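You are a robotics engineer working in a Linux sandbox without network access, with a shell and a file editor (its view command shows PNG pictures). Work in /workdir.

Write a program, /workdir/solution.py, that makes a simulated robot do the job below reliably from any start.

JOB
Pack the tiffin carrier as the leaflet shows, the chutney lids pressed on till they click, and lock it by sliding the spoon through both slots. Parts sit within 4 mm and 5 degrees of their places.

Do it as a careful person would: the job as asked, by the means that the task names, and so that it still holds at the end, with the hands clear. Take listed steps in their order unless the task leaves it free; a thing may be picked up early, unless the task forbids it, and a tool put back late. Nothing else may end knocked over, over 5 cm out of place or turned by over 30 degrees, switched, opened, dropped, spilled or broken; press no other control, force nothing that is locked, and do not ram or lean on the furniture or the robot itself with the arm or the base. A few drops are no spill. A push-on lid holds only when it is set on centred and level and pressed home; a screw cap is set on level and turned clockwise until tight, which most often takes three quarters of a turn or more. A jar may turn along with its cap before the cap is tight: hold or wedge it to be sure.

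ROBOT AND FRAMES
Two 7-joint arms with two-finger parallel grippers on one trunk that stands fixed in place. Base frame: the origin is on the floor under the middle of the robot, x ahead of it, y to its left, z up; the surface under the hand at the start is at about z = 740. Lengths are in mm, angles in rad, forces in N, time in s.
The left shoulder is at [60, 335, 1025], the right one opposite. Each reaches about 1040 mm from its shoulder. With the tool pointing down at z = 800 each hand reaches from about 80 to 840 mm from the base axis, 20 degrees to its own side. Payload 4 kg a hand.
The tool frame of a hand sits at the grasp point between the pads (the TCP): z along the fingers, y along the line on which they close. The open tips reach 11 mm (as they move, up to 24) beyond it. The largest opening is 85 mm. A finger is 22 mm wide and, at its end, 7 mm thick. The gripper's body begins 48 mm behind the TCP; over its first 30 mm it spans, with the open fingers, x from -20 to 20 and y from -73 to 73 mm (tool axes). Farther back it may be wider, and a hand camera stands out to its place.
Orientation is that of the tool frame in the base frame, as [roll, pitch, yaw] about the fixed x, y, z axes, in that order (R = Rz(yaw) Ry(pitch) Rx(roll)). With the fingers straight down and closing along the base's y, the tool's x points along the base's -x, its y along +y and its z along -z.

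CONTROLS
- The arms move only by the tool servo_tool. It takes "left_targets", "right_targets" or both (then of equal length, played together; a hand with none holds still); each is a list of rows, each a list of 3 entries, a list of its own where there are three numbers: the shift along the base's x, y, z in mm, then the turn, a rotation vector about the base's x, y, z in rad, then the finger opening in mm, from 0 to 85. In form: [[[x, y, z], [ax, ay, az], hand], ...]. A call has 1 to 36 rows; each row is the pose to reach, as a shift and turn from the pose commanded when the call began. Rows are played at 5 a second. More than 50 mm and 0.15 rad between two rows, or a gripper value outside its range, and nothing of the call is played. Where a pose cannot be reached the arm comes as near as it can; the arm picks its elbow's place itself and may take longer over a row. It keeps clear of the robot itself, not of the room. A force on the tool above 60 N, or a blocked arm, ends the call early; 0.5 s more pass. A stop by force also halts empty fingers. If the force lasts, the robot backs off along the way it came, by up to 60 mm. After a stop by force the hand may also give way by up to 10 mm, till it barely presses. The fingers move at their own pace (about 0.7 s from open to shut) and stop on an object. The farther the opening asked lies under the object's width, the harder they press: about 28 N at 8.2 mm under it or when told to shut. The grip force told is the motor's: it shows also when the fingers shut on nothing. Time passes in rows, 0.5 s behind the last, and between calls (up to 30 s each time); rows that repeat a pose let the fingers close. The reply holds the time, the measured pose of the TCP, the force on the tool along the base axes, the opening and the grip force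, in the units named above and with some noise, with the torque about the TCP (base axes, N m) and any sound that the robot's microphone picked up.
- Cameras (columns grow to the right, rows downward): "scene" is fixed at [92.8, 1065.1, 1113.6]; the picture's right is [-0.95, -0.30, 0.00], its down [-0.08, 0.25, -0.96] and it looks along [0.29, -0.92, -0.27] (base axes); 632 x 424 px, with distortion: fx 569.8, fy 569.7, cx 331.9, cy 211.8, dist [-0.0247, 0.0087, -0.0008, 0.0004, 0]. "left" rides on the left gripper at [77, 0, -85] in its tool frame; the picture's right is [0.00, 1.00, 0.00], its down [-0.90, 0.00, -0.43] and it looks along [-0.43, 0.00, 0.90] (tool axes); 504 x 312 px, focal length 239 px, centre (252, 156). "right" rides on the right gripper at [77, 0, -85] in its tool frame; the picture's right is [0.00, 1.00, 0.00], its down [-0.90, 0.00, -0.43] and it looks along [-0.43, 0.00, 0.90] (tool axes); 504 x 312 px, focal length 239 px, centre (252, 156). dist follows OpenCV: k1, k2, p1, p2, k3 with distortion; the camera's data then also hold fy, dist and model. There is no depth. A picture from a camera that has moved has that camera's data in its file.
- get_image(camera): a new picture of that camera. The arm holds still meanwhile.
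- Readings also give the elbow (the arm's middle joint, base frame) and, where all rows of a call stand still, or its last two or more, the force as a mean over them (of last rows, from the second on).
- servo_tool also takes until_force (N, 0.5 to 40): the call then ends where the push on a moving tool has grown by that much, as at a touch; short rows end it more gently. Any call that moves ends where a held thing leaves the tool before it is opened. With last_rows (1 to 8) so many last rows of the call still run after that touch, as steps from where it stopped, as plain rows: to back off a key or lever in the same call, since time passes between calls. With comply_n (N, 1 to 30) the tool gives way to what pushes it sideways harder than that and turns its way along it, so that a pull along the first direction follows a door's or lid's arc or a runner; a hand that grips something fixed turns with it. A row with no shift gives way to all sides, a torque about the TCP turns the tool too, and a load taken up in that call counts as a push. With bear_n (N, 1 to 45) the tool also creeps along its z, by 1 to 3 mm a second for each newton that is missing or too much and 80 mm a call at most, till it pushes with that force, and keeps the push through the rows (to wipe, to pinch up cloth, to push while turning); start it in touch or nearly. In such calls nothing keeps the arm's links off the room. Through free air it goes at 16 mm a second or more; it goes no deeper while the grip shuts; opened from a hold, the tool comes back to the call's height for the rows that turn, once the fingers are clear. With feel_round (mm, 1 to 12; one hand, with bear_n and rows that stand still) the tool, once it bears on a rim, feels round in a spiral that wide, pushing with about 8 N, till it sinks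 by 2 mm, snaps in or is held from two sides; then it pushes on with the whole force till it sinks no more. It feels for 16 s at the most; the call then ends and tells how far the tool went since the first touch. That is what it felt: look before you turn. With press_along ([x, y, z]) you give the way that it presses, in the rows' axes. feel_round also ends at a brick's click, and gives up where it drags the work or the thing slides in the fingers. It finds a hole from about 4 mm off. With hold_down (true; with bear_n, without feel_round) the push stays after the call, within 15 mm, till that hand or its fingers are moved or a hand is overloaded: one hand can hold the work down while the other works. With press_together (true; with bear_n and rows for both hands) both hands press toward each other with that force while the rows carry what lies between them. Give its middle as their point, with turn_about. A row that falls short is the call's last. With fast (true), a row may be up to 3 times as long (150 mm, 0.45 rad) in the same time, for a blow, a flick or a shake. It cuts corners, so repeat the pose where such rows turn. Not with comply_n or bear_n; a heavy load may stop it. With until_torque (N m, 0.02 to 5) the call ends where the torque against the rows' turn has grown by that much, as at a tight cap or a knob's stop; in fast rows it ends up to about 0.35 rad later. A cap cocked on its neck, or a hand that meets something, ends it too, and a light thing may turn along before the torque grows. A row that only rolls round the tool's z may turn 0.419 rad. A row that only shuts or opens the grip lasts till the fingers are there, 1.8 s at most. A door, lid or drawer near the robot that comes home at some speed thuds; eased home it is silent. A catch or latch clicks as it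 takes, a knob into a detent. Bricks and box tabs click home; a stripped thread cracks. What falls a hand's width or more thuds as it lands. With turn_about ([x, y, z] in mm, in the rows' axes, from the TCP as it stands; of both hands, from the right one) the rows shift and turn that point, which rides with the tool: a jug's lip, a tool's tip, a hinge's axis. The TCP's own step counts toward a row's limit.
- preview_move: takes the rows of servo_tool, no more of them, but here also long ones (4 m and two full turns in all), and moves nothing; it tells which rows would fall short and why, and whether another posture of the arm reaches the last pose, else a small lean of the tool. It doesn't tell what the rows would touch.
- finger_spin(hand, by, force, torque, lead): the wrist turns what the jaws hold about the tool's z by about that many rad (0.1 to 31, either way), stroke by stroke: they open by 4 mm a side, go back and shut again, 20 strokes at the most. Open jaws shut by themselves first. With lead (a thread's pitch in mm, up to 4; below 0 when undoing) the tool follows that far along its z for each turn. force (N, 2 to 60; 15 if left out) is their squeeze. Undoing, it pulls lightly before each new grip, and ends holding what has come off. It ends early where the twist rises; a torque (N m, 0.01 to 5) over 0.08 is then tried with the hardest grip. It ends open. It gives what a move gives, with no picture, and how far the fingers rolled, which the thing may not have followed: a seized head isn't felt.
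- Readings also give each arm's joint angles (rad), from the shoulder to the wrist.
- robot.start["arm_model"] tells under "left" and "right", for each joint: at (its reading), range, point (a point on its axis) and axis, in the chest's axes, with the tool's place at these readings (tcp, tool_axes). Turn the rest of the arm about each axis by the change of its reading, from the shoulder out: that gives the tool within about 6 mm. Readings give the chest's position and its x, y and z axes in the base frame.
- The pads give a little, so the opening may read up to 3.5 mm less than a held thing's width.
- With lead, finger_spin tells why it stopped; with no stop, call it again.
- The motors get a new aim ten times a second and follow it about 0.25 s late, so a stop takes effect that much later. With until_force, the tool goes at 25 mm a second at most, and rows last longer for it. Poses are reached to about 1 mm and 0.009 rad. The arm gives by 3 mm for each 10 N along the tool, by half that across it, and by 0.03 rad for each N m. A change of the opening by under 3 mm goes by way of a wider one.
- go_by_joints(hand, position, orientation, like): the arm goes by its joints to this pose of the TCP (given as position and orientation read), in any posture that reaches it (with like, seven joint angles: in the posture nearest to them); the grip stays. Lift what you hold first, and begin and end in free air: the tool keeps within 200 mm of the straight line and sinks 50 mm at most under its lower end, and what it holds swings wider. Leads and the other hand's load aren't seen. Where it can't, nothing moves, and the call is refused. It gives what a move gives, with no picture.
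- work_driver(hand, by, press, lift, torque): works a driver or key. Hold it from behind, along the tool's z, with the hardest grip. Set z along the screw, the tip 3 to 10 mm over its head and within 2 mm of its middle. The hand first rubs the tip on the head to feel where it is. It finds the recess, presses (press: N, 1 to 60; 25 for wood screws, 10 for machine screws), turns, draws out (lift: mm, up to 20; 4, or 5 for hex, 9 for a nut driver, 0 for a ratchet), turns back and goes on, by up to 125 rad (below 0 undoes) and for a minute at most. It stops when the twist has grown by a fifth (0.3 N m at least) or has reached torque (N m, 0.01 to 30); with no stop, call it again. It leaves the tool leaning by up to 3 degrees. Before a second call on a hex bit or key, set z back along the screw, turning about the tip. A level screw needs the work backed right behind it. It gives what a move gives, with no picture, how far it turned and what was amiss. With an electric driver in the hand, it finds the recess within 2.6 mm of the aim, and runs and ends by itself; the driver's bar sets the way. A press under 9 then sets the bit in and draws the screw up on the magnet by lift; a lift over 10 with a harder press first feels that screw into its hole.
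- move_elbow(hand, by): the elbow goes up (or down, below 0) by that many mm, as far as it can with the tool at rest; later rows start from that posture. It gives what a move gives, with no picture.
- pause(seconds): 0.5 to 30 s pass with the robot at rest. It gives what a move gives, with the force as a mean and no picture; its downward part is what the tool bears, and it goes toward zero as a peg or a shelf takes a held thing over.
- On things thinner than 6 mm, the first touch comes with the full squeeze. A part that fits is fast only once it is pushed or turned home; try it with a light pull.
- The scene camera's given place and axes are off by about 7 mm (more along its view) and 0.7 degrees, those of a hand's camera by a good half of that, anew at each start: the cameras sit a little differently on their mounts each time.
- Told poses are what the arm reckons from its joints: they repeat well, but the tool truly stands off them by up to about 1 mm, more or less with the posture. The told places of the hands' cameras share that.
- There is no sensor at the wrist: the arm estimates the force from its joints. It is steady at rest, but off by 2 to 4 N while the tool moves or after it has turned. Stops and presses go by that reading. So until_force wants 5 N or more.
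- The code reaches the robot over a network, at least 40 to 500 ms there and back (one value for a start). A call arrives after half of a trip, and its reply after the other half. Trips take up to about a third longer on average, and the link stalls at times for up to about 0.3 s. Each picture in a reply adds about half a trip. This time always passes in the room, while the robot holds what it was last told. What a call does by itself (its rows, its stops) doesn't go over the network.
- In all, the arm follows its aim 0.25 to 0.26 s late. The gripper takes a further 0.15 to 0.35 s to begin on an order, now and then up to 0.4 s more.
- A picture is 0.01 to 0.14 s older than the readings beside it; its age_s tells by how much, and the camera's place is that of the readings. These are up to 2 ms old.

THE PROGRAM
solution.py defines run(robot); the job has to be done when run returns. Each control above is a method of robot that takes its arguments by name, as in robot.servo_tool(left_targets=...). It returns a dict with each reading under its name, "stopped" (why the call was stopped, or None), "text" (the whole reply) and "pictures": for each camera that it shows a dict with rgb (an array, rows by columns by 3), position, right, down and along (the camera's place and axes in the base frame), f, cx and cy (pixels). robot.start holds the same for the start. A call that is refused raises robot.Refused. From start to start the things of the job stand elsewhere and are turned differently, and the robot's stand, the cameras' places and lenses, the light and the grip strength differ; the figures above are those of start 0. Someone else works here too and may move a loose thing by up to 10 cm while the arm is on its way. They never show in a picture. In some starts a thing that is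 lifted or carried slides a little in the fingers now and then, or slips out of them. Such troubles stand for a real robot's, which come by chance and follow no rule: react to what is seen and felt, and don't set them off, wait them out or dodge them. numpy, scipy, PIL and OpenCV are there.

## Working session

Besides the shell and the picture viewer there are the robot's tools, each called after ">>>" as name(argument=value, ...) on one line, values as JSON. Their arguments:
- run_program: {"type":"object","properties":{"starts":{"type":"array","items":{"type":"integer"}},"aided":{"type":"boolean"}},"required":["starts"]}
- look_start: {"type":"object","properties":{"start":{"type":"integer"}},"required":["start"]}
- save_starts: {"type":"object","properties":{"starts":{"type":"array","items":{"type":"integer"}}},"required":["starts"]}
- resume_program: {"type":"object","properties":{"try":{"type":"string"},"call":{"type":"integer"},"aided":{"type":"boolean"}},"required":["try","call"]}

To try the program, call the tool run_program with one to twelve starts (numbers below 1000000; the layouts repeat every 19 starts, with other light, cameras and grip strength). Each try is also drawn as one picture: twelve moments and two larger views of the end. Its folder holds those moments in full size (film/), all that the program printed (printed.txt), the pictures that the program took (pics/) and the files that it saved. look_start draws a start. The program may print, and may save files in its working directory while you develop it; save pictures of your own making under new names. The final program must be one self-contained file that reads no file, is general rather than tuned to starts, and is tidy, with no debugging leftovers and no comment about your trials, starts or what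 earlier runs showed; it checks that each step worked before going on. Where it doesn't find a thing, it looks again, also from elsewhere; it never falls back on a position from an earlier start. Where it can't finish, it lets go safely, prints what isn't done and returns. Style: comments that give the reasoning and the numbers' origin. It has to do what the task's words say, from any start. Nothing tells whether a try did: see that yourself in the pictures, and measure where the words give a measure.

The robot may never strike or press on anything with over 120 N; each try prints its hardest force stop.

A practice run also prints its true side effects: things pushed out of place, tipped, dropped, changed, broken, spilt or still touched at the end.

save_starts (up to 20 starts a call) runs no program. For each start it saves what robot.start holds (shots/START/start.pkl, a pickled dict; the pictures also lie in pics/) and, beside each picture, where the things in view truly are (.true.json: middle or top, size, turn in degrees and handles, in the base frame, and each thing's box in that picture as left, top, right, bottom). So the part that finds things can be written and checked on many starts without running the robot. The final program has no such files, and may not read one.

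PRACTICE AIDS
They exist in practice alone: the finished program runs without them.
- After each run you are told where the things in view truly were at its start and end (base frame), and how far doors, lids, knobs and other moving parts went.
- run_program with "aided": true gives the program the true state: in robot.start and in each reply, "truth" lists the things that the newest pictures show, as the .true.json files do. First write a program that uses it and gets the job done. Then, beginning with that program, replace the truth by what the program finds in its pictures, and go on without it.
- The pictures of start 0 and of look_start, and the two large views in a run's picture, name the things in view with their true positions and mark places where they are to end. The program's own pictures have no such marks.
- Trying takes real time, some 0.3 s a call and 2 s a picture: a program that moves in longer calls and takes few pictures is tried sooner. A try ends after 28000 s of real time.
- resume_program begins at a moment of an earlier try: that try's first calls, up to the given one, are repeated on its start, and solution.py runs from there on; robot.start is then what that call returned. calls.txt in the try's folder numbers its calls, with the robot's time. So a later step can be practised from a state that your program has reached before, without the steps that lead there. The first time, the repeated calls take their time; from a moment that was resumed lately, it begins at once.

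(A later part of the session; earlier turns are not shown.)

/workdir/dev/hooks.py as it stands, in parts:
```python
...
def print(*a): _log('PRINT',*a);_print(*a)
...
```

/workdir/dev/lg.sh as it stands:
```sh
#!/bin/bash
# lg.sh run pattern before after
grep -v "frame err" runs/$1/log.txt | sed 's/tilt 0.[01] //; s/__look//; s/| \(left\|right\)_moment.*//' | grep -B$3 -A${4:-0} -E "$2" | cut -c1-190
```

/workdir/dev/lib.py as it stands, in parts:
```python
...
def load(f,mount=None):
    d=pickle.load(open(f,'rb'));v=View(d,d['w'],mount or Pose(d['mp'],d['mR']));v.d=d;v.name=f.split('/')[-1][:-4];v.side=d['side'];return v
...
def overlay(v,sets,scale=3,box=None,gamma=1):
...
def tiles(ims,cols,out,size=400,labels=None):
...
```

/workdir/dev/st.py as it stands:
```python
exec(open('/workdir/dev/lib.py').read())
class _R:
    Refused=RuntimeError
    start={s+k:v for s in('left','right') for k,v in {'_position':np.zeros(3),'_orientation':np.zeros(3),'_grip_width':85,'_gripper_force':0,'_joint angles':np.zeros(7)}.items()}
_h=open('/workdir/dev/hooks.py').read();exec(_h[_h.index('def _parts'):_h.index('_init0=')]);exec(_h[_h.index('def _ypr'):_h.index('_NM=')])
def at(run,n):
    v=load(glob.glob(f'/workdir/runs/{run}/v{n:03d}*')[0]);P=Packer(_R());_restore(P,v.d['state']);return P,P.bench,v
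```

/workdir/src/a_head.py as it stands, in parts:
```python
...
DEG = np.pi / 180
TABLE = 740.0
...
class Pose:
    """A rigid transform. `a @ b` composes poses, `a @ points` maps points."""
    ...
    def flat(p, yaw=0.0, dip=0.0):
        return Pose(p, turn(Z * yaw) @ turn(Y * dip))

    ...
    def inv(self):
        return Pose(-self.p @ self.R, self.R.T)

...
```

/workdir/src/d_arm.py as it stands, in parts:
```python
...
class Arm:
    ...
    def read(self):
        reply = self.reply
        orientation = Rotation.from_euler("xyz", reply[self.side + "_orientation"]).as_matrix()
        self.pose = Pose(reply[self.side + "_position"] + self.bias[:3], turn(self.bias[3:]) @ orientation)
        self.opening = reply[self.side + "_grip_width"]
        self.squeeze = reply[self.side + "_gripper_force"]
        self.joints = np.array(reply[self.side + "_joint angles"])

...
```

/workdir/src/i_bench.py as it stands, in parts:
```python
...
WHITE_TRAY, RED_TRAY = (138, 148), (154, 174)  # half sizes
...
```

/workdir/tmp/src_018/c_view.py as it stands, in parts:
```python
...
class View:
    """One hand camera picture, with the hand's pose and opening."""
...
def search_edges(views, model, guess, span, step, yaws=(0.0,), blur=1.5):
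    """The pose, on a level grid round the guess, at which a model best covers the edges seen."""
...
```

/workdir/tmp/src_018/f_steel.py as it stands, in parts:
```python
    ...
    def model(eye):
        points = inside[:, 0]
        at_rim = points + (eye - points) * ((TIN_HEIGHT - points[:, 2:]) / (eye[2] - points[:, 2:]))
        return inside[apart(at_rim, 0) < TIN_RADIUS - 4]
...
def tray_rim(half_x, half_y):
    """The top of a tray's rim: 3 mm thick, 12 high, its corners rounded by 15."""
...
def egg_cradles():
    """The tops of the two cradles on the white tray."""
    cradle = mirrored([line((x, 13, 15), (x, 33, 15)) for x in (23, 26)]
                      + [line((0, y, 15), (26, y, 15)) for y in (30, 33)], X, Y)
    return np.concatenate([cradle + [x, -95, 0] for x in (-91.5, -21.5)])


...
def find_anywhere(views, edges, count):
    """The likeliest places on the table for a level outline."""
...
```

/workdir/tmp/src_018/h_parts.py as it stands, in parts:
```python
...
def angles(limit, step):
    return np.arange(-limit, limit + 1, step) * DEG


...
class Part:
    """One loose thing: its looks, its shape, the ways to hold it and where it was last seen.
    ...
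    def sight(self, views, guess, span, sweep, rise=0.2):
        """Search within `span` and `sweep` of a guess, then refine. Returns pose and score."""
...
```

>>> run_program(starts=[7,9,76,0], aided=true)

```text
start 7: the program ran to its end; ended at 397 s after 195 calls; force stops 0; side effects: tiffin pakoda broken; picture: runs/020_start7/film.png
truly, at the start (base frame, mm): tiffin frame middle [463.0, 228.0, 845.0], turned -90.0 degrees; red-banded tin middle [524.0, 420.0, 772.0], turned -90.0 degrees; yellow-banded tin middle [374.0, 590.0, 772.0], turned -90.0 degrees; green-banded tin middle [374.0, 420.0, 772.0], turned -90.0 degrees; fried pakoda middle [575.0, 173.0, 752.0], turned -53.0 degrees; fried pakoda middle [259.0, 278.0, 752.0], turned 140.0 degrees; fried pakoda middle [400.0, -247.0, 752.0], turned 110.0 degrees; fried pakoda middle [441.0, 0.0, 756.0], turned 123.0 degrees; fried pakoda middle [346.0, 232.0, 752.0], turned -70.0 degrees; fried pakoda middle [344.0, -304.0, 752.0], turned -84.0 degrees; hard-boiled egg middle [345.0, -142.0, 764.0], turned -90.0 degrees; hard-boiled egg middle [363.0, -65.0, 764.0], turned -116.0 degrees; mint chutney pot middle [274.0, 23.0, 756.0], turned -136.0 degrees; tomato chutney pot middle [280.0, 197.0, 756.0], turned -165.0 degrees; tiffin lid middle [524.0, 590.0, 755.0], turned -90.0 degrees; locking spoon middle [551.0, -43.0, 757.0], turned -90.0 degrees
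truly, at the end (base frame, mm): tiffin frame middle [463.0, 228.0, 845.0], turned -90.0 degrees; red-banded tin middle [524.0, 420.0, 772.0], turned -90.0 degrees; yellow-banded tin middle [374.0, 590.0, 772.0], turned -90.0 degrees; green-banded tin middle [374.0, 420.0, 772.0], turned -90.0 degrees; fried pakoda middle [575.0, 173.0, 752.0], turned -53.0 degrees; fried pakoda middle [259.0, 278.0, 752.0], turned 140.0 degrees; fried pakoda middle [400.0, -247.0, 752.0], turned 110.0 degrees; fried pakoda middle [443.0, 0.0, 756.0], turned 126.0 degrees; fried pakoda middle [346.0, 232.0, 752.0], turned -70.0 degrees; fried pakoda middle [344.0, -304.0, 752.0], turned -84.0 degrees; hard-boiled egg middle [345.0, -142.0, 764.0], turned -90.0 degrees; hard-boiled egg middle [363.0, -66.0, 764.0], turned -116.0 degrees; mint chutney pot middle [274.0, 23.0, 756.0], turned -136.0 degrees; tomato chutney pot middle [280.0, 197.0, 756.0], turned -165.0 degrees; tiffin lid middle [523.0, 590.0, 755.0], turned -90.0 degrees; locking spoon middle [551.0, -43.0, 757.0], turned -90.0 degrees
sim 396.5 real 594 pics 21

start 9: the program ran to its end; ended at 409 s after 197 calls; force stops 0; side effects: tiffin pakoda broken; picture: runs/020_start9/film.png
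truly, at the start (base frame, mm): tiffin frame middle [406.0, 211.0, 845.0], turned -96.0 degrees; red-banded tin middle [474.0, 420.0, 772.0], turned -90.0 degrees; yellow-banded tin middle [324.0, 590.0, 772.0], turned -90.0 degrees; green-banded tin middle [324.0, 420.0, 772.0], turned -90.0 degrees; fried pakoda middle [291.0, 67.0, 756.0], turned -90.0 degrees; fried pakoda middle [439.0, -253.0, 752.0], turned -14.0 degrees; fried pakoda middle [218.0, -27.0, 752.0], turned -167.0 degrees; fried pakoda middle [364.0, 20.0, 756.0], turned -147.0 degrees; fried pakoda middle [633.0, -39.0, 752.0], turned 87.0 degrees; fried pakoda middle [227.0, -91.0, 752.0], turned 126.0 degrees; hard-boiled egg middle [227.0, -174.0, 761.0], turned 9.0 degrees; hard-boiled egg middle [367.0, -142.0, 764.0], turned -90.0 degrees; mint chutney pot middle [360.0, -254.0, 756.0], turned -79.0 degrees; tomato chutney pot middle [279.0, 215.0, 756.0], turned 14.0 degrees; tiffin lid middle [474.0, 590.0, 755.0], turned -90.0 degrees; locking spoon middle [501.0, -43.0, 757.0], turned -90.0 degrees
truly, at the end (base frame, mm): tiffin frame middle [406.0, 211.0, 845.0], turned -96.0 degrees; red-banded tin middle [474.0, 420.0, 772.0], turned -90.0 degrees; yellow-banded tin middle [324.0, 590.0, 772.0], turned -90.0 degrees; green-banded tin middle [324.0, 420.0, 772.0], turned -90.0 degrees; fried pakoda middle [291.0, 67.0, 756.0], turned -90.0 degrees; fried pakoda middle [441.0, -254.0, 752.0], turned -12.0 degrees; fried pakoda middle [218.0, -27.0, 752.0], turned -167.0 degrees; fried pakoda middle [364.0, 20.0, 756.0], turned -147.0 degrees; fried pakoda middle [227.0, -91.0, 752.0], turned 126.0 degrees; hard-boiled egg middle [227.0, -174.0, 761.0], turned 9.0 degrees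; hard-boiled egg middle [367.0, -142.0, 764.0], turned -90.0 degrees; mint chutney pot middle [360.0, -254.0, 756.0], turned -79.0 degrees; tomato chutney pot middle [279.0, 215.0, 756.0], turned 14.0 degrees; tiffin lid middle [473.0, 590.0, 755.0], turned -90.0 degrees; locking spoon middle [501.0, -43.0, 757.0], turned -90.0 degrees; green pot lid middle [442.0, -153.0, 749.0], turned -90.0 degrees
sim 409.1 real 594 pics 21

start 76: the program ran to its end; ended at 409 s after 197 calls; force stops 0; side effects: tiffin pakoda broken; picture: runs/020_start76/film.png
truly, at the start (base frame, mm): tiffin frame middle [383.0, 121.0, 845.0], turned 9.0 degrees; red-banded tin middle [474.0, 320.0, 772.0], turned -90.0 degrees; yellow-banded tin middle [324.0, 490.0, 772.0], turned -90.0 degrees; green-banded tin middle [324.0, 320.0, 772.0], turned -90.0 degrees; fried pakoda middle [249.0, 191.0, 752.0], turned -59.0 degrees; fried pakoda middle [220.0, -120.0, 752.0], turned 81.0 degrees; fried pakoda middle [570.0, -154.0, 752.0], turned -3.0 degrees; fried pakoda middle [313.0, -73.0, 756.0], turned 120.0 degrees; fried pakoda middle [257.0, 86.0, 752.0], turned 91.0 degrees; fried pakoda middle [271.0, -16.0, 756.0], turned -101.0 degrees; hard-boiled egg middle [526.0, -372.0, 760.0], turned 33.0 degrees; hard-boiled egg middle [247.0, -362.0, 760.0], turned -73.0 degrees; mint chutney pot middle [433.0, -24.0, 760.0], turned -147.0 degrees; tomato chutney pot middle [437.0, -107.0, 760.0], turned -90.0 degrees; tiffin lid middle [474.0, 490.0, 755.0], turned -90.0 degrees; locking spoon middle [501.0, -143.0, 757.0], turned -90.0 degrees
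truly, at the end (base frame, mm): tiffin frame middle [444.0, 129.0, 845.0], turned 7.0 degrees; red-banded tin middle [474.0, 320.0, 772.0], turned -90.0 degrees; yellow-banded tin middle [324.0, 490.0, 772.0], turned -90.0 degrees; green-banded tin middle [324.0, 320.0, 772.0], turned -90.0 degrees; fried pakoda middle [249.0, 191.0, 752.0], turned -59.0 degrees; fried pakoda middle [220.0, -120.0, 752.0], turned 81.0 degrees; fried pakoda middle [570.0, -154.0, 752.0], turned -3.0 degrees; fried pakoda middle [313.0, -73.0, 756.0], turned 120.0 degrees; fried pakoda middle [258.0, 84.0, 752.0], turned 81.0 degrees; fried pakoda middle [271.0, -16.0, 756.0], turned -101.0 degrees; hard-boiled egg middle [525.0, -373.0, 760.0], turned 33.0 degrees; hard-boiled egg middle [247.0, -362.0, 760.0], turned -73.0 degrees; mint chutney pot middle [433.0, -24.0, 760.0], turned -147.0 degrees; tomato chutney pot middle [437.0, -107.0, 760.0], turned -90.0 degrees; tiffin lid middle [474.0, 490.0, 755.0], turned -90.0 degrees; locking spoon middle [501.0, -143.0, 757.0], turned -90.0 degrees
sim 409.0 real 566 pics 21

start 0: the program ran to its end; ended at 401 s after 196 calls; force stops 0; side effects: none; picture: runs/020_start0/film.png
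truly, at the start (base frame, mm): tiffin frame middle [383.0, 121.0, 845.0], turned 9.0 degrees; red-banded tin middle [474.0, 320.0, 772.0], turned -90.0 degrees; yellow-banded tin middle [324.0, 490.0, 772.0], turned -90.0 degrees; green-banded tin middle [324.0, 320.0, 772.0], turned -90.0 degrees; fried pakoda middle [249.0, 191.0, 752.0], turned -59.0 degrees; fried pakoda middle [219.0, -120.0, 752.0], turned 81.0 degrees; fried pakoda middle [570.0, -154.0, 752.0], turned -3.0 degrees; fried pakoda middle [313.0, -73.0, 756.0], turned 120.0 degrees; fried pakoda middle [257.0, 85.0, 752.0], turned 91.0 degrees; fried pakoda middle [271.0, -16.0, 756.0], turned -101.0 degrees; hard-boiled egg middle [526.0, -372.0, 760.0], turned 33.0 degrees; hard-boiled egg middle [247.0, -362.0, 760.0], turned -73.0 degrees; mint chutney pot middle [433.0, -24.0, 760.0], turned -147.0 degrees; tomato chutney pot middle [437.0, -107.0, 760.0], turned -90.0 degrees; tiffin lid middle [474.0, 490.0, 755.0], turned -90.0 degrees; locking spoon middle [501.0, -144.0, 757.0], turned -90.0 degrees
truly, at the end (base frame, mm): tiffin frame middle [383.0, 121.0, 845.0], turned 9.0 degrees; red-banded tin middle [474.0, 320.0, 772.0], turned -90.0 degrees; yellow-banded tin middle [324.0, 490.0, 772.0], turned -90.0 degrees; green-banded tin middle [324.0, 320.0, 772.0], turned -90.0 degrees; fried pakoda middle [249.0, 191.0, 752.0], turned -59.0 degrees; fried pakoda middle [219.0, -120.0, 752.0], turned 81.0 degrees; fried pakoda middle [570.0, -154.0, 752.0], turned -3.0 degrees; fried pakoda middle [313.0, -73.0, 756.0], turned 120.0 degrees; fried pakoda middle [258.0, 86.0, 752.0], turned 81.0 degrees; fried pakoda middle [271.0, -16.0, 756.0], turned -101.0 degrees; hard-boiled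 egg middle [525.0, -373.0, 760.0], turned 33.0 degrees; hard-boiled egg middle [247.0, -362.0, 760.0], turned -73.0 degrees; mint chutney pot middle [433.0, -24.0, 760.0], turned -147.0 degrees; tomato chutney pot middle [437.0, -107.0, 760.0], turned -90.0 degrees; tiffin lid middle [474.0, 490.0, 755.0], turned -90.0 degrees; locking spoon middle [501.0, -144.0, 757.0], turned -90.0 degrees
sim 400.6 real 554 pics 21
```

```bash
cd /workdir; grep -h PROBE runs/020*/log.txt | cut -d' ' -f4- | sort
```

```text
egg 53.7 36.6 49.2>54.0:25.0/25.3 48.4>54.0:24.9/25.4 47.6>54.0:33.9/27.4 46.8>54.0:34.9/34.9 46.0>53.6:43.7/43.1 45.2>54.0:43.4/43.7 44.4>54.0:35.6/36.3 43.6>54.0:40.3/40.0 42.8>54.0:43.4/43.5
egg 54.0 21.9 49.5>54.0:11.5/11.7 48.7>54.0:14.1/13.7 47.9>54.0:16.4/16.1 47.1>54.0:16.3/16.3 46.3>54.0:21.5/22.2 45.5>54.0:27.3/27.0 44.7>54.0:22.1/21.8 43.9>54.0:25.1/25.0 43.1>54.0:27.7/27.6
egg 54.0 33.8 49.5>53.8:23.6/23.2 48.7>53.8:25.2/25.2 47.9>53.8:31.8/32.2 47.1>53.8:39.6/39.6 46.3>53.4:40.2/40.2 45.5>53.8:40.5/40.1 44.7>53.8:34.4/34.2 43.9>53.8:37.1/37.2 43.1>53.8:38.0/38.2
egg 54.0 36.7 49.5>53.6:27.0/27.1 48.7>53.6:26.6/26.8 47.9>53.3:35.7/27.3 47.1>52.5:27.7/27.6 46.3>52.2:40.7/28.1 45.5>51.4:41.4/41.1 44.7>51.4:42.4/41.8 43.9>51.1:42.6/42.8 43.1>51.1:43.0/42.7
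pakoda 29 22.3 24.5>28.4:9.4/9.6 23.9>28.1:10.0/9.8 23.3>28.1:10.3/11.8 22.7>27.6:12.6/13.4 22.1>26.8:11.4/11.3 21.5>26.8:13.6/13.2 20.9>26.4:15.7/15.0 20.3>26.4:16.2/16.7 19.7>26.4:16.7/16.6 19.1>26.4:16.8/16.9 18.5>26.4:22.2/21.7
pakoda 29 33.3 24.5>27.3:12.5/12.9 23.9>26.9:13.0/12.3 23.3>26.5:17.4/17.3 22.7>26.5:18.3/18.5 22.1>25.7:15.1/15.6 21.5>25.4:17.1/17.6 20.9>25.0:20.6/20.1 20.3>24.2:19.9/19.8 19.7>24.2:20.8/20.7 19.1>23.0:19.8/20.6 18.5>22.6:23.2/23.6
pakoda 29 36.2 24.5>27.6:12.4/12.2 23.9>27.2:15.6/16.5 23.3>27.2:16.4/16.4 22.7>26.8:20.6/20.2 22.1>26.4:23.2/23.2 21.5>26.4:24.1/24.3 20.9>26.4:24.5/24.5 20.3>26.0:24.7/25.6 19.7>25.6:24.6/25.3 19.1>24.4:25.2/25.0 18.5>24.4:25.7/25.6
pakoda 29 36.2 24.5>27.8:18.5/18.2 23.9>27.4:15.1/15.3 23.3>26.3:17.6/18.1 22.7>25.9:17.7/18.1 22.1>25.5:22.6/22.4 21.5>25.5:22.1/22.2 20.9>25.2:25.6/25.6 20.3>24.8:28.3/28.7 19.7>24.4:26.9/26.6 19.1>24.1:26.9/26.2 18.5>23.3:26.2/26.5
tiffin lid 35.0 22.3 [35.2:10.4] 35.1>35.2:0.0/0.1 34.7>35.2:1.9/1.8 34.4>35.2:2.3/2.2 34.1>35.2:2.5/2.3 33.8>35.2:2.8/2.7 33.5>35.2:2.8/3.2 33.2>35.2:4.8/5.3 32.9>35.2:5.3/4.9 32.5>35.2:5.1/5.5
tiffin lid 35.0 33.8 [35.1:24.6] 35.7>35.9:0.1/0.0 35.3>35.1:0.1/0.2 35.0>35.1:0.0/0.2 34.7>35.1:0.0/0.1 34.4>35.1:2.6/2.4 34.1>35.1:3.4/4.2 33.8>35.1:3.0/3.8 33.5>35.1:4.7/5.0 33.1>35.1:11.0/10.6
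tiffin lid 35.0 36.2 [35.1:24.8] 35.7>35.9:0.0/0.1 35.3>35.1:1.0/0.3 35.0>35.1:0.4/0.6 34.7>35.1:0.2/0.1 34.4>35.1:2.8/2.8 34.1>35.1:3.6/4.0 33.8>35.1:4.0/3.9 33.5>35.1:5.3/5.0 33.1>35.1:12.0/12.0
tiffin lid 35.0 36.2 [35.2:21.6] 35.7>36.0:0.1/0.0 35.3>35.2:0.4/0.2 35.0>35.2:0.1/0.1 34.7>35.2:0.1/0.0 34.4>35.2:3.0/2.9 34.1>35.2:3.7/4.1 33.8>35.2:4.4/4.0 33.5>35.2:16.9/5.7 33.1>35.2:11.6/11.4
```

```bash
cd /workdir && cat > dev/t71.py <<'EOF'
import re,glob,sys,numpy as np,collections
G=collections.defaultdict(list)
for f in sorted(sum((glob.glob(f'/workdir/runs/{a}/log.txt') for a in sys.argv[1:]),[])):
    n=0;plan=None;slip=False;top=None
    for l in open(f):
        if ' PLAN ' in l: plan=l;slip=False
        if 'slipped' in l: slip=True
        if ' REL ' in l:
            if l.split()[3]!=top: top=l.split()[3];n=0
            it=re.findall(r'\((-?[\d.]+),(-?[\d.]+) (-?\d+)d t(\d+)',l)
            if len(it)>n and plan and 'direct' in plan:
                b=re.findall(r'\[([^\]]*)\]',plan);y,p,r=map(int,b[0].split());tp=[round(float(x)) for x in b[2].split()]
                G[(plan.split()[3],y%360,p,tp[0],tp[2],slip)].append([float(x) for x in it[-1]]+[len(it)-1]);plan=None
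            n=max(n,len(it))
np.set_printoptions(precision=1,suppress=True)
for k in sorted(G): A=np.array(G[k]);print(k,len(A),A.mean(0)[:4],A.std(0)[:3],sorted(set(A[:,4].astype(int).tolist())))
EOF
python dev/t71.py '019*'; dev/lg.sh 019_start4 "tin slipped" 6 1 | cut -c1-170;  dev/lg.sh 019_start4 "tin has shifted" 14 8 | cut -c1-170
```

```text
('pakoda', 0, 0, 0, 31, False) 4 [-1.5 -0.9  2.2  0. ] [0.4 0.6 1.8] [2]
('pakoda', 180, -22, -9, 29, False) 17 [ 0.1 -0.  -0.8  0. ] [1.2 1.4 1. ] [0, 1]
('pakoda', 180, -22, -9, 29, True) 1 [-0.9 -1.7 -2.   0. ] [0. 0. 0.] [1]
('pakoda', 180, -22, -9, 32, False) 1 [ 0.6  0.1 -1.   0. ] [0. 0. 0.] [1]
('pakoda', 180, -22, -5, 31, False) 2 [ 0.9  0.  -0.5  0. ] [0.  0.1 0.5] [0, 1]
('pakoda', 180, -15, -2, 31, False) 1 [ 0.3 -1.2  1.   0. ] [0. 0. 0.] [2]
('pakoda', 180, 0, 0, 31, False) 5 [-1.9 -1.   2.6  0. ] [0.8 1.2 1.6] [2]
('pakoda', 185, -22, -5, 31, False) 1 [0.8 2.2 2.  0. ] [0. 0. 0.] [1]
143s c60 PLAN red tin left direct 1.9 [0 0 0] goal [421.6 115.5 746. ] [ 0.  66.  52.2] room 12.0 0.0s real 345
147s c62   grip 21.0 -> 20.8 0.1 F [4.3, 0.0, 1.3]
150s c65 look v015_l_hover [537.3 309.8 846.4] [-90   0   0] w 20.8 q3 0.1
150s c65   sight red tin 0.57 [471.4 309.2 744.2] yaw -89.7 moved [-0.2 -0.3  0.2] [-0.  -0.  -0.1] err [ 1.4 -0.8  0.2] yaw 0.3 ttilt 0 dip -0.0
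153s c66   feel_to left 1.1 [ 0.7 -0.4 -0.6] z 795.7 F [1.2, -1.5, -0.8]
155s c67   grip -3.1 -> 4.0 39.8 F [1.1, -0.9, -1.5]
157s c68 PRINT the red tin slipped out of the fingers
159s c70 STOP stopped in row 1 (left hand): the held thing left the tool; the commanded pose is now the measured one
249s c112   held red tin 0.15 moved [ -0.2   1.2 -22.6] err [  0.9   0.1 -25.3] yaw 0.3 ttilt 0 dip 1.1
257s c117 look v025_l_check_load [ 387.9  154.2 1032.2] [88  0  0] w 4.0 q3 -0.3
257s c117   held red tin 0.14 moved [ 0.   0.6 -0.5] err [  0.3   1.2 -26.2] yaw 0.0 ttilt 0 dip 1.0
257s c117   sight frame 0.46 [421.3 115.4 739. ] yaw -91.2 moved [-0.4  0.1 -1. ] [ 0.  -0.   0.2] err [ 1.2 -0.6 -1. ] yaw -0.2 ttilt 0 dip -0.0
260s c120 look v026_l_check_load [ 447.1  114.8 1054.7] [89 -1  0] w 4.0 q3 -0.3
260s c120   held red tin 0.14 moved [ 0.  -0.1  0.2] err [  1.1   0.5 -26.4] yaw 0.1 ttilt 1 dip -0.1
265s c124 look v027_l_check_load [447.7 115.  992.1] [89 -1  0] w 4.0 q3 -0.3
265s c124   held red tin 0.15 moved [ 0.3  0.8 -2.6] err [  0.8   1.3 -29.1] yaw 0.4 ttilt 1 dip 0.5
268s c125   feel_to left 1.2 [-0.8  0.3  0.8] z 995.8 F [-0.1, -1.2, -0.7]
271s c126 STOP stopped in row 10 (left hand): the force on the tool changed by as much as was asked; the commanded pose now lies on the row's line, as far along as the to
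273s c127 STOP stopped in row 4 (left hand): the force on the tool changed by as much as was asked; the commanded pose now lies on the row's line, as far along as the too
273s c127   feel_to left 141.5 [  0.2   0.  141.5] z 960.5 F [-1.4, 0.2, -0.7]
275s c130 look v028_l_check_load [487.3 114.3 965.8] [90 -2  0] w 4.0 q3 -0.3
275s c130   held red tin 0.08 moved [  0.1  -1.3 -16.4] err [  1.5  -0.5 -45.5] yaw -0.0 ttilt 6 dip -0.9
275s c130 PRINT the red tin has shifted in the fingers
287s c135   feel_to left 0.8 [0.7 0.4 0.2] z 821.4 F [1.6, -1.4, -1.3]
289s c136   grip 14.0 -> 14.1 0.0 F [1.3, -1.1, -0.7]
302s c143 look v029_l_overview [ 416.8  105.1 1070.3] [180 -26   0] w 85.3 q3 -0.2
306s c146 look v030_l_overview [ 417.7  415.1 1070.2] [-180  -26    0] w 85.3 q3 0.6
309s c149 look v031_l_overview [ 372.6  254.7 1094.6] [180   0   0] w 85.3 q3 0.3
313s c151 ELBOW [ 0.1  0.1  0.8  1.5 -0.1  1.6  0.2]
325s c158 look v032_r_overview [ 417.4  -65.8 1069.5] [180 -26   0] w 85.3 q3 -0.4
329s c161 look v033_r_overview [ 416.9 -345.1 1070.6] [-180  -25    0] w 85.3 q3 0.2
```

```bash
cd /workdir && grep -h "held .* tin " runs/01[5-9]*/log.txt | awk '{print $4, $6}' | sort | python -c "
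import sys,collections,numpy as np
G=collections.defaultdict(list)
for l in sys.stdin: a,b=l.split();G[a].append(float(b))
for k in G: print(k,len(G[k]),np.percentile(G[k],[0,5,25,50,75,100]))"
grep "held .* tin " runs/01[5-9]*/log.txt | python -c "
import sys,re
for l in sys.stdin:
    m=re.search(r'moved \[([^\]]*)\]',l);z=float(m[1].split()[2])
    if abs(z)>5: print(l[5:140].strip().replace('/log.txt',''))"
python - <<'EOF'
exec(open('/workdir/dev/st.py').read())
ims=[]
for run,n in (('019_start4',24),('019_start4',26)):
    P,B,v=at(run,n);a=P.hands.left;t=a.load;g=v.tool@a.held
    if n==24: held0=a.held
    g=v.tool@held0
    print([round(search_edges([v],t.model,g+-w*Z,0,1)[1],2) for w in range(-6,28,1)])
    ims+=[overlay(v,[g@t.model(g.inv@v.camera.p)[:,0]],2)]
tiles(ims,2,'/workdir/tmp/a.png',(760,470))
EOF
sed -n 40,62p src/f_steel.py
```

```text
green 85 [0.2  0.22 0.24 0.26 0.28 0.33]
red 234 [0.08 0.25 0.29 0.31 0.33 0.39]
yellow 89 [0.12  0.214 0.28  0.31  0.32  0.37 ]
016_start57:178s c74   held red tin 0.29 moved [-0.3  0.6 -7.4] err [-0.6  2.4 -1.5] yaw -0.9 ttilt 1 dip -0.8
018_start70:1104s c529   held yellow tin 0.30 moved [ 0.1 -0.9 -5.7]
018_start76:1347s c691   held yellow tin 0.19 moved [ -0.2   0.4 -20.2]
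019_start4:249s c112   held red tin 0.15 moved [ -0.2   1.2 -22.6] err [  0.9   0.1 -25.3] yaw 0.3 ttilt 0 dip 1.1
019_start4:275s c130   held red tin 0.08 moved [  0.1  -1.3 -16.4] err [  1.5  -0.5 -45.5] yaw -0.0 ttilt 6 dip -0.9
[np.float64(0.2), np.float64(0.26), np.float64(0.27), np.float64(0.26), np.float64(0.23), np.float64(0.19), np.float64(0.14), np.float64(0.11), np.float64(0.09), np.float64(0.08), np.float64(0.08), np.float64(0.08), np.float64(0.08), np.float64(0.07), np.float64(0.07), np.float64(0.06), np.float64(0.07), np.float64(0.08), np.float64(0.09), np.float64(0.1), np.float64(0.11), np.float64(0.12), np.float64(0.12), np.float64(0.13), np.float64(0.14), np.float64(0.14), np.float64(0.15), np.float64(0.15), np.float64(0.15), np.float64(0.15), np.float64(0.15), np.float64(0.15), np.float64(0.14), np.float64(0.14)]
[np.float64(0.21), np.float64(0.26), np.float64(0.27), np.float64(0.25), np.float64(0.23), np.float64(0.19), np.float64(0.14), np.float64(0.11), np.float64(0.1), np.float64(0.09), np.float64(0.08), np.float64(0.08), np.float64(0.08), np.float64(0.07), np.float64(0.07), np.float64(0.07), np.float64(0.07), np.float64(0.08), np.float64(0.09), np.float64(0.1), np.float64(0.11), np.float64(0.12), np.float64(0.12), np.float64(0.13), np.float64(0.14), np.float64(0.14), np.float64(0.14), np.float64(0.14), np.float64(0.14), np.float64(0.14), np.float64(0.13), np.float64(0.13), np.float64(0.13), np.float64(0.13)]
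def tin_model(colour):
    fittings = fittings_model(colour)
    outside = [ring(RIM_RADIUS + 0.7, RIM_Z, 5), ring(RIM_RADIUS - 0.8, RIM_Z, 5), lug_edges(LUG_TOP)]
    return lambda eye: np.concatenate(outside + [fittings(eye)])


def cover_model(eye):
    return np.concatenate([ring(TIN_RADIUS, COVER_TOP), ring(KNOB_RADIUS, KNOB_TOP), lug_edges(COVER_TOP)])


def upright_edges(eye, bottom):
    """Outline and slot of the face that each upright turns to the camera."""
    edges = []
    for side in (-1, 1):
        x = side * (UPRIGHT_IN if side * eye[0] < UPRIGHT_IN else UPRIGHT_OUT)
        low, high = SLOT_Z - SLOT_HALF_HEIGHT, SLOT_Z + SLOT_HALF_HEIGHT
        edges += [line((x, UPRIGHT_HALF, bottom), (x, UPRIGHT_HALF, 196), 3),
                  line((x, UPRIGHT_HALF, 197), (x, 4, UPRIGHT_TOP)),
                  line((x, SLOT_HALF_WIDTH, low), (x, SLOT_HALF_WIDTH, high))]
        edges += [line((x, 0, z), (x, y, z)) for y, z in ((4, UPRIGHT_TOP), (7, low), (7, high))]
    return mirrored(edges, Y)
```

View /workdir/tmp/a.png

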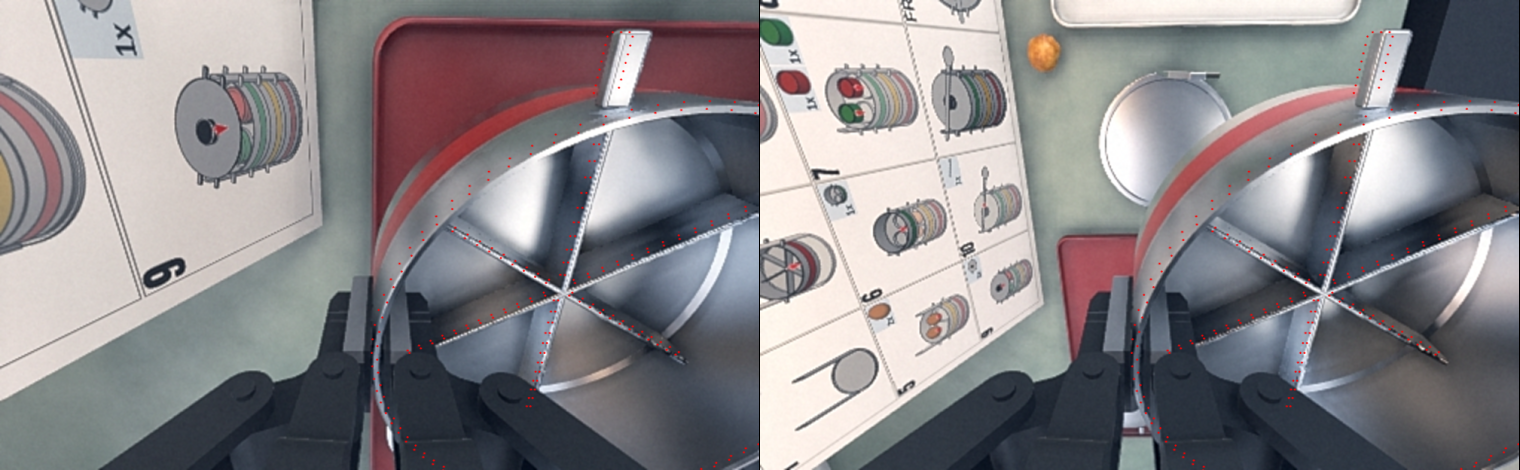

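```bash
cd /workdir && awk '{t=$1+0} t>=222 && t<=249' runs/019_start4/log.txt | cut -c1-180; awk '{t=$1+0} t>=1335 && t<=1400' runs/018_start76/log.txt | grep -v "look\|ELBOW" | cut -c1-150
```

```text
226s c100 look v022_r_look_from__look [453.9 292.8 972.3] [-150  -26    0] w 85.3 q3 -0.4
226s c100   sight red tin 0.60 [480.9 309.8 744.2] yaw -88.7 tilt 0.0 moved [-1.3  0.5  0.2] [0.  0.  0.1] err [-1.1 -0.2 -1.8] yaw 0.3 ttilt 2 dip 0.0
226s c100 INSPECTED red tin err [-1.1 -0.2 -1.8] yaw 0.3 ttilt 2 dip 0.0
226s c100 PLAN red tin left direct 1.9 [180   0   0] goal [421.7 115.3 746. ] [ 0.  66.  52.2] room 12.0 0.0s real 553
238s c104   grip 21.0 -> 21.2 0.1 F [-1.1, -1.6, 0.2]
241s c107 look v023_l_hover__look [547.5 311.5 846.3] [91  0  0] w 21.2 q3 -0.2
241s c107   sight red tin 0.53 [481.1 310.1 744.2] yaw -88.7 tilt 0.0 moved [0.2 0.3 0. ] [0. 0. 0.] err [-0.9  0.1 -1.8] yaw 0.3 ttilt 2 dip 0.0
244s c108   feel_to left 0.2 [-0.1 -0.1 -0.1] z 796.3 F [1.0, 0.7, -0.4]
246s c109   grip -3.1 -> 4.0 39.5 F [0.5, 0.0, -0.1]
249s c112 look v024_l_check_load__look [546.8 311.7 846.2] [91  0  0] w 4.0 q3 -0.1
249s c112   held red tin 0.15 moved [ -0.2   1.2 -22.6] err [  0.9   0.1 -25.3] yaw 0.3 ttilt 0 dip 1.1
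1337s c683   grip 21.0 -> 21.5 0.2 F [-1.5, 2.2, -0.2]
1340s c686   sight yellow tin 0.49 [320.9 491.8 740.5] yaw -89.7 tilt 0.0 moved [-1.5 -0.2  0.4] [-0.  0.  0.] 
1343s c687   feel_to left 0.8 [-0.1  0.   0.8] z 793.5 F [-1.1, 0.5, -1.3]
1344s c688   grip -2.8 -> 4.1 41.9 F [-1.0, -0.1, -0.8]
1347s c691   held yellow tin 0.19 moved [ -0.2   0.4 -20.2] 
1355s c696   held yellow tin 0.13 moved [ 0.3  0.6 -1.3] 
1355s c696   sight red tin 0.45 [385.5 122.2 744.9] yaw -167.9 tilt 0.0 moved [ 1.2 -0.3 -1.1] [-0.  -0.   0.3] 
1355s c696   frame 
1358s c699   held yellow tin 0.12 moved [-0.4  0.4  0.4] 
1358s c699 PRINT the yellow tin has shifted in the fingers
1368s c703   feel_to left 1.1 [ 1.1  0.1 -0.4] z 815.4 F [0.7, -0.7, -1.8]
1369s c704   grip 14.1 -> 14.1 0.1 F [0.6, 0.6, 0.0]
```

```bash
cd /workdir && python - <<'EOF'
exec(open('/workdir/dev/st.py').read())
for d in sorted(glob.glob('/workdir/runs/01[6-9]*')):
    try: s=pickle.load(open(glob.glob(d+'/v014*')[0],'rb'))['state']
    except Exception as e: continue
    T=Pose(*s['trays'][RED_TRAY]);W=Pose(*s['trays'][WHITE_TRAY]);c=np.mean([s['poses'][k][0] for k in(1,2,3,4)],0)
    print(d[14:].replace('start',''),(T.inv@c).round(),(W.inv@s['poses'][5][0])[:2].round(),end=' | ')
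EOF
grep -n "def find_anywhere" -A32 src/c_view.py
```

```text
016_17 [-0.  1.  4.] [110.   1.] | 016_52 [1. 1. 4.] [113.  -0.] | 016_53 [-0.  1.  4.] [111.   2.] | 016_57 [-1.  2.  4.] [110.  -1.] | 016_58 [-0.  1.  4.] [110.   0.] | 016_59 [1. 1. 4.] [111.   4.] | 016_60 [-0. -1.  4.] [111.   0.] | 016_61 [-0.  2.  4.] [110.   0.] | 017_17 [0. 1. 4.] [111.   1.] | 017_52 [0. 1. 4.] [113.  -1.] | 017_53 [-1.  0.  4.] [111.   1.] | 017_58 [-0.  0.  4.] [111.   0.] | 017_60 [-0. -1.  4.] [111.   0.] | 018_68 [0. 2. 4.] [110.   1.] | 018_69 [0. 1. 4.] [111.   1.] | 018_70 [1. 0. 4.] [112.   3.] | 018_71 [-0.  2.  4.] [111.   1.] | 018_72 [-0.  1.  4.] [113.   4.] | 018_73 [1. 0. 4.] [109.  -1.] | 018_74 [1. 1. 4.] [110.   2.] | 018_75 [0. 1. 4.] [113.   0.] | 018_76 [ 39. 528.  -0.] [111.  -1.] | 018_77 [1. 0. 4.] [111.   3.] | 018_78 [0. 2. 4.] [112.  -0.] | 018_79 [1. 1. 4.] [114.   3.] | 019_0 [1. 1. 4.] [111.  -0.] | 019_1 [1. 1. 4.] [111.   1.] | 019_10 [1. 1. 4.] [113.   0.] | 019_11 [1. 1. 4.] [108.   0.] | 019_2 [1. 2. 4.] [111.   2.] | 019_3 [0. 1. 4.] [114.   1.] | 019_4 [1. 1. 4.] [110.   1.] | 019_5 [-0.  0.  4.] [112.  -0.] | 019_6 [-1.  2.  4.] [113.   0.] | 019_7 [-0.  2.  4.] [112.  -0.] | 019_8 [-1.  0.  4.] [111.   1.] | 019_9 [1. 1. 4.] [110.   3.] | 
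```

```bash
cd /workdir && grep -n "def find_anywhere" -A26 src/*.py | cut -d- -f3- ; grep -n "def search_edges" -A50 src/c_view.py | cut -d- -f2-; python - <<'EOF'
exec(open('/workdir/dev/st.py').read())
for run in ('018_start76','019_start0','018_start69'):
    P,B,v=at(run,14);M={a.side:a.mount for a in P.hands.arms}
    V=[load(f) for f in sorted(glob.glob(f'/workdir/runs/{run}/v0*overview*'))[:6]];V=[View(v.d,v.d['w'],M[v.side]) for v in V]
    for size in (WHITE_TRAY,RED_TRAY):
        rim=tray_rim(*size);edges=np.concatenate([rim,egg_cradles()]) if size==WHITE_TRAY else rim
        tray=Part('tray',edges[:,0],1,model=lambda e:edges[::5])
        G=[Pose.flat(p+TABLE*Z,yaw) for yaw in angles(4,4) for p in find_anywhere(V,Pose.flat(TABLE*Z,yaw)@rim,2)]
        print(run,size,[(*p.p[:2].round().tolist(),round(float(s),2)) for p,s in (tray.sight(V,g,6,2*DEG) for g in G)])
EOF
```

```text
src/f_steel.py:115:def find_anywhere(views, edges, count):
    """The likeliest places on the table for a level outline."""
    places = np.dstack(np.meshgrid(np.arange(100, 860, 2), np.arange(-620, 860, 2), 0)).astype(float)
    cells = (edges[:, 0, 1::-1] / 2).round().astype(int)
    half = abs(cells).max()
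    score = np.zeros(places.shape[:2], np.float32)
    for view in views:
        nx, ny = view.outline(edges + view.camera.p * [1, 1, 0])[1].T
        template = np.zeros((2 * half + 1, 2 * half + 1, 2), np.float32)
        np.add.at(template, tuple(cells.T + half), np.c_[nx * nx - ny * ny, 2 * nx * ny])
        seen = sample(view.edge_map(1.5), view.project(places + edges[0, 0, 2] * Z))
        score = np.maximum(score, sum(cv2.filter2D(seen[..., k], -1, template[..., k]) for k in (0, 1)))
    peaks = score == cv2.dilate(score, np.ones((41, 41)))
    return places[peaks][np.argsort(-score[peaks])[:count]]


159:def search_edges(views, model, guess, span, step, yaws=(0.0,), blur=1.5):
    """The pose, on a level grid round the guess, at which a model best covers the edges seen."""
    ticks = np.arange(-span, span + 0.01, step)
    shifts = np.array([[x, y, 0] for x in ticks for y in ticks])
    best = (-np.inf, guess)
    for yaw in yaws:
        pose = Pose(guess.p, turn(Z * yaw) @ guess.R)
        score = 0
        for view in views:
            edges = pose @ model(pose.inv @ view.camera.p)
            nx, ny = view.outline(edges)[1].T
            seen = sample(view.edge_map(blur), view.project(edges[:, 0] + shifts[:, None]))
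            score = score + (seen[..., 0] * (nx * nx - ny * ny) + seen[..., 1] * 2 * nx * ny).mean(1)
        if score.max() > best[0]:
            best = (score.max(), pose + shifts[score.argmax()])
    return best[1], best[0] / len(views)


def fit_edges(views, model, guess, slack, reaches=(3, 2, 1.5, 1.5), pivot=0 * Z):
    """Refine a pose until the model lies on the edges seen.

    `model(eye)` gives the edges that show from a camera place in the thing's own axes.
    `slack` tells how far the guess may be off along and about those axes.
    """
    def pose_for(state):
        return guess.nudged(state * slack, pivot)

    state = np.zeros(6)
    for reach in reaches:
        pose = pose_for(state)
        found = []
        for view in views:
            edges = model(pose.inv @ view.camera.p)
            pixels, normals = view.outline(pose @ edges)
            moved = [view.project(pose_for(state + 0.01 * e) @ edges[:, 0]) for e in np.eye(6)]
            slopes = ((np.array(moved) - pixels) * normals).sum(2).T / 0.01
            found.append((slopes, *view.find_edges(pixels, normals, reach)))
        slopes, gaps, weights = (np.concatenate(column) for column in zip(*found))
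        change = np.zeros(6)
        for scale in np.geomspace(reach, reach / 3, 5):  # Cauchy weights drop stray edges
            trust = weights / (1 + ((gaps - slopes @ change) / scale) ** 2)
            change = np.linalg.solve((slopes.T * trust) @ slopes + np.eye(6), (slopes.T * trust) @ gaps - state)
        state += change
    return pose_for(state)


def score_of(sighting):
    return sighting[1]


018_start76 (138, 148) [(392.0, -144.0, 0.4), (431.0, -622.0, 0.16), (392.0, -143.0, 0.41), (442.0, -622.0, 0.13), (391.0, -143.0, 0.41), (439.0, -623.0, 0.12)]
018_start76 (154, 174) [(407.0, -121.0, 0.23), (399.0, 405.0, 0.3), (360.0, -122.0, 0.25), (399.0, 405.0, 0.3), (362.0, -122.0, 0.25), (405.0, -121.0, 0.23)]
019_start0 (138, 148) [(391.0, -146.0, 0.44), (442.0, -627.0, 0.14), (391.0, -145.0, 0.45), (440.0, -625.0, 0.13), (391.0, -145.0, 0.45), (438.0, -625.0, 0.12)]
019_start0 (154, 174) [(400.0, 404.0, 0.35), (357.0, -121.0, 0.26), (399.0, 404.0, 0.35), (359.0, -122.0, 0.28), (399.0, 403.0, 0.35), (375.0, -122.0, 0.28)]
018_start69 (138, 148) [(441.0, -93.0, 0.45), (479.0, 202.0, 0.16), (441.0, -93.0, 0.45), (475.0, -575.0, 0.22), (439.0, -93.0, 0.44), (463.0, 477.0, 0.1)]
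018_start69 (154, 174) [(448.0, 454.0, 0.36), (456.0, -71.0, 0.22), (448.0, 454.0, 0.36), (458.0, -597.0, 0.22), (447.0, 454.0, 0.36), (453.0, 229.0, 0.19)]
```

```bash
cd /workdir && grep -h -A3 "^def pakoda_bounce" runs/01[3-7]_*/solution.py | grep return | uniq -c; python dev/t71.py '016*' '017*' | grep -v "False) 1 "; echo; python - <<'EOF'
import re,glob,collections
C=collections.Counter()
for f in glob.glob('/workdir/runs/018*/log.txt'):
    for l in open(f):
        if ' PLAN pakoda' in l and 'direct' in l and 'None' not in l: y,p,r=map(int,re.findall(r'\[([^\]]*)\]',l)[0].split());C[(round(y/45)*45%360,p)]+=1
print(C)
EOF
```

```text
      5     return np.interp(held.R[2, 0], [0.1, 0.3], [1, 0.2]) * np.array([1.4, 3.6, 0])
('pakoda', 0, -22, 5, 31, False) 2 [ 0.3 -1.1 -0.5  0. ] [0.8 2.7 0.5] [0]
('pakoda', 0, -22, 9, 29, False) 4 [ 1.6 -0.3  0.2  0. ] [2.  2.2 4. ] [0, 1, 2]
('pakoda', 0, 0, 0, 31, False) 4 [0.1 0.1 4.  0. ] [1.  1.8 1. ] [4, 5]
('pakoda', 0, 0, 0, 31, True) 1 [ 0.7 -3.1  5.   0. ] [0. 0. 0.] [5]
('pakoda', 5, -22, 5, 31, False) 4 [-0.9  0.5 -2.5  0. ] [0.9 0.8 1.1] [1, 3]
('pakoda', 5, 0, 0, 31, False) 2 [ 0.8 -1.3 -3.5  0. ] [0.1 2.5 4.5] [4, 5]
('pakoda', 180, -22, -9, 29, False) 5 [-0.7 -0.7 -1.4  0. ] [0.9 1.4 0.8] [0, 2, 3]
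('pakoda', 180, -22, -5, 31, False) 5 [ 0.2 -0.2 -1.   0. ] [1.6 1.  0.9] [0, 1, 3]
('pakoda', 180, 0, 0, 31, False) 2 [-1.5  1.   2.   0. ] [0.5 1.1 3. ] [4, 5]
('pakoda', 355, -22, 5, 31, False) 4 [-0.9 -0.1  3.5  0. ] [1.  1.6 3.4] [0, 2]

Counter({(0, -22): 39, (180, -22): 20, (0, 0): 11, (180, 0): 10, (0, 7): 1, (180, 22): 1, (180, -8): 1})
```

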